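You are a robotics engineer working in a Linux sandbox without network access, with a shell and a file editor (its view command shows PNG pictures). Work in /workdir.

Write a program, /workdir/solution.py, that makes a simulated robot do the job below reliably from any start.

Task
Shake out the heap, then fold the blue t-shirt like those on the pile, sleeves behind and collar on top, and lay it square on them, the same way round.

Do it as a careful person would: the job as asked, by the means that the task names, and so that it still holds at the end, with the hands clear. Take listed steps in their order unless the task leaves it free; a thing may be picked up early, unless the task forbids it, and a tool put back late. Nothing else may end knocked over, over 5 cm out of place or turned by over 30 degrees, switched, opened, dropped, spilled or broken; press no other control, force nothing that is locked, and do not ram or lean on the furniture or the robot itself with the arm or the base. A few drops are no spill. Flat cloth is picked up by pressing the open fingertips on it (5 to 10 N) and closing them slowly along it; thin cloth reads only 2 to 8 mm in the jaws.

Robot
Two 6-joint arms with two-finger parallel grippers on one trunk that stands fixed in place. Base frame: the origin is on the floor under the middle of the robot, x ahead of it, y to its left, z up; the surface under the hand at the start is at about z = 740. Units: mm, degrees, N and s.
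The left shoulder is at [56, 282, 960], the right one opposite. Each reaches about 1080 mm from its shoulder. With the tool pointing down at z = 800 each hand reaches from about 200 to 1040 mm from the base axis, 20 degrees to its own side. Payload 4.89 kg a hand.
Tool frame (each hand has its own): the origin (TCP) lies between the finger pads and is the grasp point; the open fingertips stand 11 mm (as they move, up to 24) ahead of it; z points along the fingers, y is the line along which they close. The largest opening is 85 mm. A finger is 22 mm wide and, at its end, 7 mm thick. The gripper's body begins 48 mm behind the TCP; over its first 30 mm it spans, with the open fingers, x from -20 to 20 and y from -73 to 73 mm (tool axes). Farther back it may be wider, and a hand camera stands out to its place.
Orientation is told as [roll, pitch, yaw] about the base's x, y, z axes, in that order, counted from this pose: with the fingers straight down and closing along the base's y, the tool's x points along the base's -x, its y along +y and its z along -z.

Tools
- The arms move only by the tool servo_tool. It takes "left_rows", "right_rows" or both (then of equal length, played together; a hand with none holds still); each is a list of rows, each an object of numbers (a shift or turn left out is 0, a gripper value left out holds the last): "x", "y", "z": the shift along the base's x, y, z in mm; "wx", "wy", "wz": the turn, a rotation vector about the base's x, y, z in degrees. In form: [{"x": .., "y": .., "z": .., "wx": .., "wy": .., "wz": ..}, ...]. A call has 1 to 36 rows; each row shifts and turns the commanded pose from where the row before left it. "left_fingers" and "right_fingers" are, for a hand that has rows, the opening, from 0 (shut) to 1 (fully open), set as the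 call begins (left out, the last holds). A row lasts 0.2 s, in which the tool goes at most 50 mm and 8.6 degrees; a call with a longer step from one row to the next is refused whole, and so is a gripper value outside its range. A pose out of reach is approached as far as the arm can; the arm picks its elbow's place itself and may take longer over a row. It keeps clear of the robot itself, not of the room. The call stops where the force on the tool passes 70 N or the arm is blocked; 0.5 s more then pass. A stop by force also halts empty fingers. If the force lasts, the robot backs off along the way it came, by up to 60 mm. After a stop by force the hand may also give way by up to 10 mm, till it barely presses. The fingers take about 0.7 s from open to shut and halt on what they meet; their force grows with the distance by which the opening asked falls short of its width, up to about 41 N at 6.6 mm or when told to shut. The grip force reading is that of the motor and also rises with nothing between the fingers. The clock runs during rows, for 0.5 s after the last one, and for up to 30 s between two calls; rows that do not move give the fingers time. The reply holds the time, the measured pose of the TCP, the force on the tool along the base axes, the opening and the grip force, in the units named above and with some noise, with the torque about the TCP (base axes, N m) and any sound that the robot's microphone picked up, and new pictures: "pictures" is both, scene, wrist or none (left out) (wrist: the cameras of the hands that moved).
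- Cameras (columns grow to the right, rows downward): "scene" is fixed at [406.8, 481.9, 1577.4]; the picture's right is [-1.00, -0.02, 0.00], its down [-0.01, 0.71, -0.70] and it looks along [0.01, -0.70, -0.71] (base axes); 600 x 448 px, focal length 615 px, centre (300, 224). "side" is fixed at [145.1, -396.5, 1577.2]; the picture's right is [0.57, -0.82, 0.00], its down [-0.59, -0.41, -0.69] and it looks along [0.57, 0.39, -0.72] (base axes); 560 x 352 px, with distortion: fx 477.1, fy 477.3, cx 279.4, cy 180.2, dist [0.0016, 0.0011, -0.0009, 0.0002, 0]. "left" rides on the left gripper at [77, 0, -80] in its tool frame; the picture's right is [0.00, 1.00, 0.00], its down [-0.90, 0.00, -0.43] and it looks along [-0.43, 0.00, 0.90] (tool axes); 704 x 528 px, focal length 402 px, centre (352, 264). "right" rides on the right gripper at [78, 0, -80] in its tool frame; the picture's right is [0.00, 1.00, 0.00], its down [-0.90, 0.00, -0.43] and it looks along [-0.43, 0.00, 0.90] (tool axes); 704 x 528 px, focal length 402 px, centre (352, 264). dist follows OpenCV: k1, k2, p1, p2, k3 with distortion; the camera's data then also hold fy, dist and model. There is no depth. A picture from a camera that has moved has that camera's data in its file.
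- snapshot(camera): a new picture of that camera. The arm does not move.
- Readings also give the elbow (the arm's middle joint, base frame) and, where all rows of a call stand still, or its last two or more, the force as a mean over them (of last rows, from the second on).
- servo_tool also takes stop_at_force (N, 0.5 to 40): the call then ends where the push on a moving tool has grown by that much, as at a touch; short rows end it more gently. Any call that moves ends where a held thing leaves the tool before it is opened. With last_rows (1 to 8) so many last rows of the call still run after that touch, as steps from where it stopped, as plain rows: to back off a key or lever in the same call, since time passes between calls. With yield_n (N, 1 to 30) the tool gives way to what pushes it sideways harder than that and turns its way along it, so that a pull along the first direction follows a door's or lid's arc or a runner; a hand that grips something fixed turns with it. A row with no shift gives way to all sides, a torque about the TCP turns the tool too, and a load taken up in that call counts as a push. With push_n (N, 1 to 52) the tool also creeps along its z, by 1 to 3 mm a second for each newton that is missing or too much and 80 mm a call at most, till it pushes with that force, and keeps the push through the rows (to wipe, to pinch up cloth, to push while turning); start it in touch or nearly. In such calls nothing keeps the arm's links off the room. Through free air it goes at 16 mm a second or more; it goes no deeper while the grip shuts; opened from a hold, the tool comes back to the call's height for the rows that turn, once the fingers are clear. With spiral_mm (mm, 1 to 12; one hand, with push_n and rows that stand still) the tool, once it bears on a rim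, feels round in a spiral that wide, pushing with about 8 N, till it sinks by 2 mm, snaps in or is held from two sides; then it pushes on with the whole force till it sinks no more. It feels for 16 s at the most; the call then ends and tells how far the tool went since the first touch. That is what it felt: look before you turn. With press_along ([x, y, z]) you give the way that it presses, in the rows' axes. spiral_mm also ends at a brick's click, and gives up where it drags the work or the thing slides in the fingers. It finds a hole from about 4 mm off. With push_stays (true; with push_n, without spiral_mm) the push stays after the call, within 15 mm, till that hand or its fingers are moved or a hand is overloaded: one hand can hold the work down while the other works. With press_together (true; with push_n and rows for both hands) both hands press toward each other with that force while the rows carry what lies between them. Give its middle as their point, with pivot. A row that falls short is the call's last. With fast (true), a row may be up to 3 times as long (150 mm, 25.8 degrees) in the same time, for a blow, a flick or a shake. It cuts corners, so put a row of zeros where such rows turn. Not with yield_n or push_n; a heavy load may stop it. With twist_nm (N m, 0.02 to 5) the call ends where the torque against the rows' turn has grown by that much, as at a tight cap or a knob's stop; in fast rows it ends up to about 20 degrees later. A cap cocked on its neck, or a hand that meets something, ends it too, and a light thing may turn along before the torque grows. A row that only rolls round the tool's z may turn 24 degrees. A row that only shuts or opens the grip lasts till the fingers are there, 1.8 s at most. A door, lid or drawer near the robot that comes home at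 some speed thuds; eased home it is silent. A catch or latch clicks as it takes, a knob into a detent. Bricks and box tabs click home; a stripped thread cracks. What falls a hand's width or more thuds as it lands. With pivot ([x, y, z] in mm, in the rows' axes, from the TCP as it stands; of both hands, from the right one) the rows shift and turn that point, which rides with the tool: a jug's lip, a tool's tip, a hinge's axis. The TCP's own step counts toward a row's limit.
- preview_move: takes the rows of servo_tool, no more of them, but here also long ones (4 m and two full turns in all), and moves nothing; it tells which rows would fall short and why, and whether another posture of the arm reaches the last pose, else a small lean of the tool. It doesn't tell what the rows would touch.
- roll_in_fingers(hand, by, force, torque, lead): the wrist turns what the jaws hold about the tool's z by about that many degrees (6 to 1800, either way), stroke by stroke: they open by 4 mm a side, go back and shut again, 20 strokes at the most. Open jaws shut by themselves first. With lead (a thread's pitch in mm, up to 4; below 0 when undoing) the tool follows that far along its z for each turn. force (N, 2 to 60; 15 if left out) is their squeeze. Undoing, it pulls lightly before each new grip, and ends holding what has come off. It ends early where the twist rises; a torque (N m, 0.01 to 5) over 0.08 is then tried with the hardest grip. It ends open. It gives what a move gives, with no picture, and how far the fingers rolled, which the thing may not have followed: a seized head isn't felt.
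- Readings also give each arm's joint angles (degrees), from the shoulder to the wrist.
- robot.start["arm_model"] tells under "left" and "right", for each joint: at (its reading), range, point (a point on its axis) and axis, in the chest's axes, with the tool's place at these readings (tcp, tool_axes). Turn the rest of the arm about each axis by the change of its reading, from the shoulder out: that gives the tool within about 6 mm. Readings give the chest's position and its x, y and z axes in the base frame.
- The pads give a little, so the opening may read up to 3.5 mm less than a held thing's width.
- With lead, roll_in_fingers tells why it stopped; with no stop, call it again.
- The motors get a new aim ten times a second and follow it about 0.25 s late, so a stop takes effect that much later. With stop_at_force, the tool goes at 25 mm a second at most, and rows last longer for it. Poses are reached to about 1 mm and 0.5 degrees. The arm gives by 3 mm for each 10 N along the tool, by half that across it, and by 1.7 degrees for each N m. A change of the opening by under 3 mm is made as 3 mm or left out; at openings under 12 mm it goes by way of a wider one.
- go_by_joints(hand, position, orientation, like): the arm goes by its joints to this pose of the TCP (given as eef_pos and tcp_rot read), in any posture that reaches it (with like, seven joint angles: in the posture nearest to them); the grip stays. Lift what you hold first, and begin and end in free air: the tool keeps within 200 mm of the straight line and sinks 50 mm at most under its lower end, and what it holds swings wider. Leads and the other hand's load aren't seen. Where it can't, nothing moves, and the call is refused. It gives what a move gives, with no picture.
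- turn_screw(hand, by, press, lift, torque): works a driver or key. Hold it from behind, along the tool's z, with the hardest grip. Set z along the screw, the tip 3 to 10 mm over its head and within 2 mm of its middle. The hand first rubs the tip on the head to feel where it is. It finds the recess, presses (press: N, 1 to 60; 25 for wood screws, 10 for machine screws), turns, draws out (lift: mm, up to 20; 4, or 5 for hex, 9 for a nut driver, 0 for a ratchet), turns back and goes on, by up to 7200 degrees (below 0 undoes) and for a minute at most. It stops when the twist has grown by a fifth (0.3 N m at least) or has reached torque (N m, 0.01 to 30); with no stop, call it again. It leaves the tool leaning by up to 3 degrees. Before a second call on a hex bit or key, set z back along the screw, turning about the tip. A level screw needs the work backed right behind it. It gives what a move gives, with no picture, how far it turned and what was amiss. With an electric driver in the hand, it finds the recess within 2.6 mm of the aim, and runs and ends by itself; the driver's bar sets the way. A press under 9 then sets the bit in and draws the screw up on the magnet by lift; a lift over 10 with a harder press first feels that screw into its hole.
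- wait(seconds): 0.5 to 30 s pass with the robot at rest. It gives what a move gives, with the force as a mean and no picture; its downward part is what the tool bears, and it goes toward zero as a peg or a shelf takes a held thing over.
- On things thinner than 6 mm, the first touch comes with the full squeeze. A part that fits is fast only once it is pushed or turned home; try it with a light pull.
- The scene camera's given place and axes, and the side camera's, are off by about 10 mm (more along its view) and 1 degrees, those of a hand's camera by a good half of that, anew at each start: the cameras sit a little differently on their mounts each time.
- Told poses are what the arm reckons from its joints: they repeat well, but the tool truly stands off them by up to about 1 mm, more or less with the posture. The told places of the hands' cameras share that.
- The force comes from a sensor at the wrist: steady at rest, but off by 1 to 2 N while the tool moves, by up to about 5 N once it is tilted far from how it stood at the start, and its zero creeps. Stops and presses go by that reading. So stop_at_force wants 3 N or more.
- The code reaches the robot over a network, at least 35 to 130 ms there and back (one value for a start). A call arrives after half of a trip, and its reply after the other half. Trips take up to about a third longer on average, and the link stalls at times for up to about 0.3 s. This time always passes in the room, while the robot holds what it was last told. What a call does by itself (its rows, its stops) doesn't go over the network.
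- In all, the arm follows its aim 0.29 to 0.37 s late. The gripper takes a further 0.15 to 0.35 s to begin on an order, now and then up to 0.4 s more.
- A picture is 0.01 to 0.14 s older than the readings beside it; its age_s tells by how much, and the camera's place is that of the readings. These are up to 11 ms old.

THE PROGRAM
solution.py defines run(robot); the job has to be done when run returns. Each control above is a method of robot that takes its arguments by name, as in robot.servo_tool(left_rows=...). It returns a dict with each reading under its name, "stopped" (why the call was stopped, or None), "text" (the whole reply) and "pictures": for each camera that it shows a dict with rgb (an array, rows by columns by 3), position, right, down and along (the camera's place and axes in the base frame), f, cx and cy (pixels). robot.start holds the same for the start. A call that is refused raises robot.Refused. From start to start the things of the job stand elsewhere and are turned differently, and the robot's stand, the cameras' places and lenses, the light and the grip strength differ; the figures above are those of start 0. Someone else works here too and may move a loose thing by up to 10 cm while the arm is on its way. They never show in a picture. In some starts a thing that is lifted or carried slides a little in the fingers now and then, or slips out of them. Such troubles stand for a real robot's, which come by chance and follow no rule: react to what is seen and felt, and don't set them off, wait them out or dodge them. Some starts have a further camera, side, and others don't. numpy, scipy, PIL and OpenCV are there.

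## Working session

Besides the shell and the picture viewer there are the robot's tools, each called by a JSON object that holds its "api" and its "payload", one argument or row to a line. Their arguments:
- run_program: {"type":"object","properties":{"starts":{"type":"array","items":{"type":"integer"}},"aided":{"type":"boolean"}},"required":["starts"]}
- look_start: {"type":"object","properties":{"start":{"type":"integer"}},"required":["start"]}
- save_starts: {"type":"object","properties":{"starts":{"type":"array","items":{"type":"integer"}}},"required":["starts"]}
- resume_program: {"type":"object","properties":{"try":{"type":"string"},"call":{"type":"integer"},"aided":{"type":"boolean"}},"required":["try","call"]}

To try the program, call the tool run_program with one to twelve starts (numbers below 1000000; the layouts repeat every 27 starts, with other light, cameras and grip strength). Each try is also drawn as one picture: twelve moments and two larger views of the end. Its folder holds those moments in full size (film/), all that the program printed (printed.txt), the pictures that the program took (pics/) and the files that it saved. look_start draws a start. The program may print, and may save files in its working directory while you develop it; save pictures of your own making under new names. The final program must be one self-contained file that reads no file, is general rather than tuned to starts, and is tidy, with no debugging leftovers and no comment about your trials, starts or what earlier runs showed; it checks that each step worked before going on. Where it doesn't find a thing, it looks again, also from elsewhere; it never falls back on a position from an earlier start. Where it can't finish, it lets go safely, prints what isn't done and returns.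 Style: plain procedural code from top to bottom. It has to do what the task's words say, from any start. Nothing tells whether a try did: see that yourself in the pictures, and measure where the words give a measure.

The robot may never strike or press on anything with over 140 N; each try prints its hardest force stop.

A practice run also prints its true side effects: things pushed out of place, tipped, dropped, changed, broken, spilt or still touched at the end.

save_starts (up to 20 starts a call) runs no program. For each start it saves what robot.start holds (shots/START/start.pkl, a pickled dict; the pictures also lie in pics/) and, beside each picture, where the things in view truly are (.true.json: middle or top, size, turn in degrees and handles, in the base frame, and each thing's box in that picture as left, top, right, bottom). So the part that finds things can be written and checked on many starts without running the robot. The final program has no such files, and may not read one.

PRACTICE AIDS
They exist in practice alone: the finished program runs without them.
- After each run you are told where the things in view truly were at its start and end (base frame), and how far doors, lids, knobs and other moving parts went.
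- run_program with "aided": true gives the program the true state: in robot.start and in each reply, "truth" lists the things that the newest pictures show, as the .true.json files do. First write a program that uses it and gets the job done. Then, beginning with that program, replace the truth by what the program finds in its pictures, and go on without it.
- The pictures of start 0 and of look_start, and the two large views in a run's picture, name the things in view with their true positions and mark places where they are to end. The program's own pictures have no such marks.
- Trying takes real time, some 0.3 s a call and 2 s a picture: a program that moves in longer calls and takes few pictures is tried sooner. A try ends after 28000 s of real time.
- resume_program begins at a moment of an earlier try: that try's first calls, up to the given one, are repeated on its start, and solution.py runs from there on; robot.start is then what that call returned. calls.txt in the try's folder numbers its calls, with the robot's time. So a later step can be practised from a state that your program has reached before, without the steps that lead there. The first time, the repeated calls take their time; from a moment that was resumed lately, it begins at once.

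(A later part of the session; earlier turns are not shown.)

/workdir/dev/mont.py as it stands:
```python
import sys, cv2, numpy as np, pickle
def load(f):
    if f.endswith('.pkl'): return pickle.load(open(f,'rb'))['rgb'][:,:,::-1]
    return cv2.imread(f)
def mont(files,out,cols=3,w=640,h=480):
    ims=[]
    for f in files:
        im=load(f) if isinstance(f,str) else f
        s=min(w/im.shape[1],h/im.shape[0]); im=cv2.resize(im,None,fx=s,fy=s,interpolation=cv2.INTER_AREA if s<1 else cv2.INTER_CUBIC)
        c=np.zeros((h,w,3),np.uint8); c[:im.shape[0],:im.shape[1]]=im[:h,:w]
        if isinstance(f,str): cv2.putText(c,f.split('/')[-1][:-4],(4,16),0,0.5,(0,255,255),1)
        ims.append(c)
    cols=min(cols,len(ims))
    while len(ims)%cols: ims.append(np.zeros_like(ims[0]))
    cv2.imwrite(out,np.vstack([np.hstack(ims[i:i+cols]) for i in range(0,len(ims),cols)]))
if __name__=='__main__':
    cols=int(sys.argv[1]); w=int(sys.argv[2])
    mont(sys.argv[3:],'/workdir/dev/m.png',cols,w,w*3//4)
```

```bash
cd /workdir/dev; cat fake.py off.py alltops.py; ls ../runs | tail -20; for d in ../runs/041_start*; do echo == $d; cat $d/printed.txt | tail -30; done
```

```text
"""Kinematic stand-in for dry runs of the motion code."""
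import sys, numpy as np, os
from scipy.spatial.transform import Rotation as Rot
DOWN = np.diag([-1.0, 1.0, -1.0]); M = np.diag([1.0, -1, 1])
def roll(h, p, R):
    if h == "right": p, R = M @ p, M @ R @ M
    a = R[:, 2]; w = p - 242 * a - [60, 420, 960]
    out = np.sqrt(max(w[0] ** 2 + w[1] ** 2 - 134 ** 2, 1)); sw = np.arctan2(w[1], w[0]) + np.arctan2(134, out)
    side = np.array([-np.sin(sw), np.cos(sw), 0]); link = np.cross(a, side); link /= np.linalg.norm(link)
    return np.degrees(np.arctan2(np.cross(link, R[:, 0]) @ a, -link @ R[:, 0])), np.degrees(np.arccos(a @ side))
class Fake:
    class Refused(Exception): pass
    def __init__(s, g, L=(600, 270, 1050), R=(600, -270, 1050), loud=False):
        s.p = {"left": np.array(L, float), "right": np.array(R, float)}; s.R = {h: DOWN.copy() for h in s.p}; s.w = {h: 85.0 for h in s.p}; s.t = 0; s.g = g; s.loud = loud
        s.start = s.read(); s.floor = 767; s.taut = 770
    def read(s, stopped=None):
        r = dict(time_s=s.t, stopped=stopped, text="", pictures={})
        for h in s.p:
            r[h + "_eef_pos"] = s.p[h].round(1).tolist(); r[h + "_tcp_rot"] = Rot.from_matrix(s.R[h] @ DOWN).as_euler("xyz", degrees=True).round(2).tolist()
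            r[h + "_contact_force"] = [0, 0, 0]; r[h + "_gripper_width"] = s.w[h]; r[h + "_finger_force"] = 0
        return r
    def wait(s, seconds): s.t += seconds; return s.read()
    def servo_tool(s, **a):
        import inspect
        n = max(len(a.get(h + "_rows", [])) for h in s.p); assert 1 <= n <= 36
        worst = np.array([0, 999, 999, 0, 0, 0, 0.]); stopped = None
        for h in s.p:
            if h + "_fingers" in a: s.w[h] = max(4, 85 * a[h + "_fingers"])
        for i in range(n):
            for h in s.p:
                if h + "_rows" in a:
                    r = a[h + "_rows"][i]; d = np.array([r.get(k, 0) for k in "xyz"]); w = np.array([r.get("w" + k, 0) for k in "xyz"])
                    k = 3 if a.get("fast") else 1
                    assert np.linalg.norm(d) <= 50 * k and np.linalg.norm(w) <= 8.6 * k
                    s.p[h] = s.p[h] + d; s.R[h] = Rot.from_rotvec(w, degrees=True).as_matrix() @ s.R[h]
                    if "stop_at_force" in a and d[2] < -5 and s.p[h][2] < s.floor: s.p[h][2] = s.floor; stopped = "changed by as much"
            if a.get("stop_at_force", 9) < 4 and np.linalg.norm(s.p["left"] - s.p["right"]) > s.taut:
                e = s.p["left"] - s.p["right"]; e *= (1 - s.taut / np.linalg.norm(e)) / 2; s.p["left"] -= e; s.p["right"] += e; stopped = "changed by as much"
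            q = {h: s.g["posture"](h, s.p[h], s.R[h]) for h in s.p}; ro = {h: roll(h, s.p[h], s.R[h]) for h in s.p}
            worst = np.array([max(worst[0], *(q[h][0] for h in q)), min(worst[1], *(q[h][0] for h in q)), min(worst[2], s.g["gaps"](q["left"][1], q["right"][1]).min()), max(worst[3], *(abs(ro[h][0]) for h in q)),
                              max(worst[4], *(abs(ro[h][1] - 90) for h in q)), max(worst[5], *(s.g["overreach"](*q[h])[3:5].max() for h in q)), max(worst[6], *(s.g["overreach"](*q[h])[2] for h in q))])
            s.t += 0.2
            G = s.g["gaps"](q["left"][1], q["right"][1]); N = 'hand wrist knuckle forearm elbow upper lens'.split()
            if G.min() < -12: print("      row", i, N[G.argmin() // 7], N[G.argmin() % 7], round(G.min()), s.p["left"].round(), s.p["right"].round())
            if stopped: break
        s.t += 0.5
        r = s.read(stopped)
        bad = [k for k, b in zip("far near gap roll flat wall low".split(), [worst[0] > 810, worst[1] < 185, worst[2] < -12, worst[3] > 170, worst[4] > 75, worst[5] > 12, worst[6] > 12]) if b]
        if bad or s.loud:
            print("  %5.1f n=%2d" % (s.t, n), "/".join(f.function for f in inspect.stack(0)[2:6][::-1]), worst.round().astype(int).tolist(), *(str(np.round(r[h + k]).astype(int).tolist()) for h in s.p for k in ("_eef_pos", "_tcp_rot")), *bad)
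        return r
"""offline helpers: load module, build views from saved pictures"""
import pickle, sys, glob, json, numpy as np, cv2
sys.path.insert(0,'/workdir/dev')
from mont import mont
LAY={22:(200,-422),24:(300,-422),0:(215,-450),1:(245,-580),2:(400,-615),3:(395,-420),4:(505,-325),5:(452,-585),6:(340,-280),7:(350,30),8:(448,-155),9:(295,-528),10:(408,-430),11:(445,-545),12:(445,-370),13:(398,-320),14:(243,-380),15:(495,-495),16:(405,-328),17:(295,-130),18:(548,-467),19:(195,-527),20:(445,-530),21:(288,-643),23:(300,-120),25:(492,-515),26:(365,-75)}
def load(*files):
    g={}
    exec("".join(open('/workdir/dev/'+f+'.py').read() for f in files),g)
    g['state'].update(mount={h:np.zeros(6) for h in g['HANDS']},white={h:1.0 for h in g['HANDS']})
    return g
class Replay:
    def __init__(s,p): s.p=p
    def snapshot(s,camera): return {"pictures":{camera:s.p}}
def view(g,f,hand=None):
    p=pickle.load(open(f,'rb'))
    hand=hand or p.get('hand') or ('left' if f.endswith(('left.pkl','_l.pkl')) else 'right')
    g['state'].update(robot=Replay(p),reading=p['reading'])
    v=g['take'](hand); v['truth']=p.get('truth'); return v
def show(g,colours,box,marks=(),lines=(),text='',seen=None,zoom=1):
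    im=np.clip(colours[...,::-1]*190,0,255).astype(np.uint8).copy()
    if seen is not None: im[~seen]//=3
    a=g['cells_of'](np.array(box[:2])); b=g['cells_of'](np.array(box[2:]))
    a=np.maximum(a,0); im=np.ascontiguousarray(im[a[0]:b[0],a[1]:b[1]][::-1,::-1]); b=a+im.shape[:2]
    im=cv2.resize(im,None,fx=zoom,fy=zoom,interpolation=cv2.INTER_CUBIC)
    def px(p):
        c=(np.asarray(p,float)[...,:2]-g['spots_of']([0,0]))/g['CELL']
        return np.rint(np.stack([(b[1]-0.5-c[...,1])*zoom,(b[0]-0.5-c[...,0])*zoom],-1)).astype(np.int32)
    for l in lines: cv2.polylines(im,[px(l)],True,(0,255,0),1)
    for name,p in marks:
        q=tuple(map(int,px(p))); col=(0,0,255) if name[:1].isupper() else (0,255,255)
        cv2.circle(im,q,2,col,-1); cv2.putText(im,name,(q[0]+4,q[1]),0,0.4,col,1)
    cv2.putText(im,str(text),(3,14),0,0.5,(0,0,255),1)
    return im
def truth(s):
    return json.load(open(glob.glob('/workdir/shots/%d/pics/*scene.true.json'%(s%27))[0]))['things']

LAY={k:(round(x/50)*50,round((y+22)/50)*50-22) for k,(x,y) in LAY.items()}
LAY[0]=(250,-472); LAY[9]=(300,-522); LAY[15]=(500,-472); LAY=dict(sorted(LAY.items()))

PILE={0:(530,508,-105),1:(477,382,-91),2:(709,338,-100),3:(621,598,-91),4:(791,655,-92),5:(736,370,-83),6:(630,691,-93),7:(584,997,-94),8:(727,800,-97),9:(607,440,-85),10:(724,529,-94),11:(713,455,-98),12:(759,574,-81),13:(639,619,-85),14:(564,581,-95),19:(543,438,-99),20:(738,429,-88),21:(533,332,-84),22:(412,550,-89),24:(546,522,-83),25:(785,472,-86),26:(563,943,-90),
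15:(790,500,-90),16:(690,640,-90),17:(590,840,-90),18:(810,510,-80),23:(590,840,-90)}
import sys,glob,cv2
from mont import mont
F=sorted(glob.glob('/workdir/runs/%s/top_*.png'%sys.argv[1])); a,b=int(sys.argv[2]),int(sys.argv[3]); w=int(sys.argv[4]) if len(sys.argv)>4 else 480
mont([cv2.imread(f) for f in F[a:b]],'/workdir/dev/m.png',1920//w,w,w*410//640); print(len(F))
035_start18
035_start22
035_start4
035_start7
036_start27
036_start34
036_start35
036_start44
036_start49
036_start53
037_start53
038_start53
039_start49
040_start49
041_start54
041_start56
041_start61
041_start71
041_start76
041_start80
== ../runs/041_start54
== ../runs/041_start56
t=61 Trying again: the two views disagree about the lowest corner
t=66 Trying again: the two views disagree about the lowest corner
t=71 An attempt failed: the two views disagree about the lowest corner
t=352 An attempt failed: the shirt does not lie square on the pile
t=476 An attempt failed: the shirt has not fallen open
t=596 An attempt failed: the shirt does not lie face up
t=646 Trying again: the two views disagree about the lowest corner
t=651 Trying again: the two views disagree about the lowest corner
t=656 An attempt failed: the two views disagree about the lowest corner
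t=740 An attempt failed: the shirt has not fallen open
t=798 Trying again: the two views disagree about the lowest corner
t=803 Trying again: the two views disagree about the lowest corner
t=874 An attempt failed: the shirt does not lie face up
t=929 Trying again: the tip lay beyond the right hand's reach
t=1031 An attempt failed: the shirt does not lie face up
t=1031 Not done: the shirt does not lie folded and square on the pile
== ../runs/041_start61
t=276 An attempt failed: a fold came out 292 by 393 mm
t=362 An attempt failed: the shirt has not fallen open
t=635 An attempt failed: cloth sticks out of a fold
t=694 Trying again: the two views disagree about the lowest corner
t=700 Trying again: the two views disagree about the lowest corner
t=704 An attempt failed: the two views disagree about the lowest corner
t=795 An attempt failed: the shirt has not fallen open
t=929 Trying again: a pinch caught too little cloth
t=946 Trying again: a pinch caught too little cloth
t=964 An attempt failed: a pinch caught too little cloth
t=1230 An attempt failed: cloth sticks out of a fold
t=1320 An attempt failed: the shirt has not fallen open
t=1320 Not done: the shirt does not lie folded and square on the pile
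== ../runs/041_start71
t=63 Trying again: the two views disagree about the lowest corner
t=68 Trying again: the two views disagree about the lowest corner
t=73 An attempt failed: the two views disagree about the lowest corner
t=366 An attempt failed: the shirt does not lie square on the pile
t=497 An attempt failed: the shirt has not fallen open
t=583 An attempt failed: the shirt has not fallen open
t=882 An attempt failed: the shirt does not lie square on the pile
t=1010 An attempt failed: the shirt has not fallen open
t=1096 An attempt failed: the shirt has not fallen open
t=1181 An attempt failed: the shirt has not fallen open
t=1181 Not done: the shirt does not lie folded and square on the pile
== ../runs/041_start76
t=129 An attempt failed: the shirt does not lie face up
t=187 Trying again: the tip lay beyond the right hand's reach
t=244 An attempt failed: the shirt has not fallen open
t=366 An attempt failed: the shirt does not lie face up
t=405 Trying again: a pinch caught too little cloth
t=431 Trying again: a pinch caught too little cloth
t=456 An attempt failed: a pinch caught too little cloth
t=491 Trying again: a pinch caught too little cloth
t=517 Trying again: a pinch caught too little cloth
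t=542 An attempt failed: a pinch caught too little cloth
t=578 Trying again: a pinch caught too little cloth
t=604 Trying again: a pinch caught too little cloth
t=630 An attempt failed: a pinch caught too little cloth
t=666 Trying again: a pinch caught too little cloth
t=692 Trying again: a pinch caught too little cloth
t=718 An attempt failed: a pinch caught too little cloth
t=754 Trying again: a pinch caught too little cloth
t=779 Trying again: a pinch caught too little cloth
t=805 An attempt failed: a pinch caught too little cloth
t=805 Not done: the shirt does not lie folded and square on the pile
== ../runs/041_start80
t=288 An attempt failed: the shirt does not lie square on the pile
t=413 An attempt failed: the shirt has not fallen open
t=495 An attempt failed: the shirt has not fallen open
t=687 An attempt failed: a fold came out 252 by 651 mm
t=759 An attempt failed: the shirt has not fallen open
t=843 An attempt failed: the shirt has not fallen open
t=927 An attempt failed: the shirt has not fallen open
t=1010 An attempt failed: the shirt has not fallen open
t=1010 Not done: the shirt does not lie folded and square on the pile
```

```bash
cd /workdir/dev; ls ../runs/041_start54 | head -80; python3 skew.py '041_start*' '036_start*'; cat fin.py; python3 fin2.py '041_start*'
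```

```text
calls.txt
film
film.png
log.txt
pics
printed.txt
solution.py
top_00.png
top_01.png
top_02.png
top_03.png
top_04.png
top_05.png
top_06.png
top_07.png
top_08.png
top_09.png
top_10.png
top_11.png
top_12.png
v_001_left.pkl
v_002_right.pkl
v_003_left.pkl
v_004_right.pkl
v_005_left.pkl
v_006_right.pkl
v_007_left.pkl
v_008_right.pkl
v_009_left.pkl
v_010_right.pkl
v_011_left.pkl
v_012_right.pkl
v_013_left.pkl
v_014_right.pkl
v_015_left.pkl
v_016_right.pkl
v_017_right.pkl
v_018_left.pkl
v_019_left.pkl
v_020_right.pkl
v_021_right.pkl
v_022_left.pkl
v_023_left.pkl
v_024_left.pkl
v_025_right.pkl
v_026_left.pkl
v_027_right.pkl
v_028_left.pkl
v_029_right.pkl
v_030_left.pkl
v_031_right.pkl
v_032_left.pkl
v_033_right.pkl
v_034_left.pkl
v_035_left.pkl
v_036_left.pkl
v_037_right.pkl
v_038_left.pkl
v_039_right.pkl
v_040_left.pkl
v_041_left.pkl
v_042_left.pkl
v_043_left.pkl
v_044_left.pkl
v_045_left.pkl
041_54  w 257 slant    5 gripslant    4 collar off    6 ang -1.5 | line 148   14  4.9 | left 157 right 133 along  -9 362 [7.2, 9.1] [494. 186.]
041_56  w 254 slant    9 gripslant   10 collar off   10 ang  0.3 | line 148   14 10.9 | left 177 right 133 along  -3 363 [5.6, 5.6] [537.  65.]
041_71  w 272 slant    6 gripslant   11 collar off   15 ang  1.6 | line 146   16  5.6 | left 173 right 134 along -15 375 [7.6, 4.4] [399. 381.]
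041_71  w 270 slant    7 gripslant    8 collar off   13 ang -1.2 | line 147   30  7.7 | left 167 right 134 along -14 378 [6.4, 6.0] [399. 377.]
041_80  w 247 slant    9 gripslant   14 collar off   11 ang -3.9 | line 149   16 10.8 | left 169 right 134 along -26 369 [7.4, 5.9] [397. 432.]
036_27  w 268 slant    5 gripslant   -0 collar off   -2 ang -3.6 | line 153   20  2.9 | left 154 right 147 along  -3 370 [56.2, 56.2] [456. 180.]
036_49  w 265 slant   10 gripslant   -0 collar off    4 ang  1.1 | line 156   24  3.5 | left 173 right 139 along  -4 368 [55.9, 56.4] [444. 191.]
036_53  w 249 slant    2 gripslant    2 collar off    4 ang -2.3 | line ? | left 546 right -276 along  67 410 [55.9, 55.9] [322. 538.]
"""fin.py RUN starts: strip, package and stack with their rectangles"""
from off import *
g=load('motion','see','shape'); st=g['state']
globals().update({k:g[k] for k in 'length unit heading cloth_in patches outline_of spots_of grown top_view left_of X Y box_of middle_of collar_of sample at filled'.split()})
def rect(b):
    a,s=b['axis'],left_of(b['axis'])*b['width']/2
    return np.array([b['foot']+s,b['foot']-s,b['foot']-s+a*b['length'],b['foot']+s+a*b['length']])
def crop(V,b,z,text,marks=(),size=235):
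    a=b['axis']; m=middle_of(b); u,v=np.meshgrid(np.arange(size,-size,-1.0),np.arange(200,-200,-1.0),indexing='ij')
    P=np.dstack([m+u[...,None]*a+v[...,None]*left_of(a),np.full(u.shape,z)]); im=np.zeros(P.shape,np.float32); best=np.full(u.shape,9.)
    for w in V:
        c,seen=sample(w,P); sl=length(P[...,:2]-w['eye'][:2])/500; k=seen&(sl<best); im[k]=c[k]; best[k]=sl[k]
    im=np.ascontiguousarray(np.clip((im[...,::-1]*0.9)**0.7*255,0,255).astype(np.uint8))
    px=lambda p:np.rint(np.stack([200-(p-m)@left_of(a),size-(p-m)@a],-1)).astype(np.int32)
    cv2.polylines(im,[px(rect(b))],True,(0,255,0),1)
    for p in marks: cv2.circle(im,tuple(map(int,px(np.array(p[:2])))),3,(0,255,255),-1)
    cv2.putText(im,text,(3,16),0,0.55,(0,0,255),2); return im
ims=[]
for s in sys.argv[2].split(','):
    r=glob.glob('/workdir/runs/%s_start%s'%(sys.argv[1],s))[0]; F=sorted(glob.glob(r+'/v_*.pkl')); P=[pickle.load(open(f,'rb')) for f in F]; W=[p['where'] for p in P]
    def group(key,first=False):
        k=[i for i,w in enumerate(W) if key(w)]
        if not k: return None
        j=[k[-1]]
        while j[0]-1 in k: j.insert(0,j[0]-1)
        st.update(P[j[-1]]['state']); return j,[view(g,F[i]) for i in j]
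    row=[]
    G=group(lambda w:'lay_package/find_package' in w)
    if G:
        j,V=G; cl=cloth_in(V,[752])[0]&~grown(filled(st['pile']['outline']),10); b=box_of(outline_of(patches(cl)[0]),-Y)
        row.append(crop(V,b,752,'%s pkg %.0fx%.0f ax %.1f'%(s,b['width'],b['length'],heading(b['axis']))))
        n=j[-1]
        for name,key in (('laid',lambda i,w:'find_pile' in w and 'push' not in w),('end',lambda i,w:'find_pile' in w and 'push' in w)):
            k=[i for i,w in enumerate(W) if i>n and key(i,w)]
            if not k: continue
            k=[i for i in k if i>=k[-1]-(name=='laid')]; st.update(P[k[0]]['state']); V=[view(g,F[i]) for i in k]; b=st['pile']
            T=P[k[-1]]['truth'] or []; t=[x for x in T if 'own_corners' in x]
            if name=='end': b=st['home']
            row.append(crop(V,b,793,'%s %s top %s'%(s,name,t[0]['top_z'] if t else ''),t[0]['corners']+[t[0]['neck']] if t else ()))
    ims+=row+[np.zeros((470,400,3),np.uint8)]*(3-len(row))
mont(ims,'/workdir/dev/m.png',6,320,376)
```

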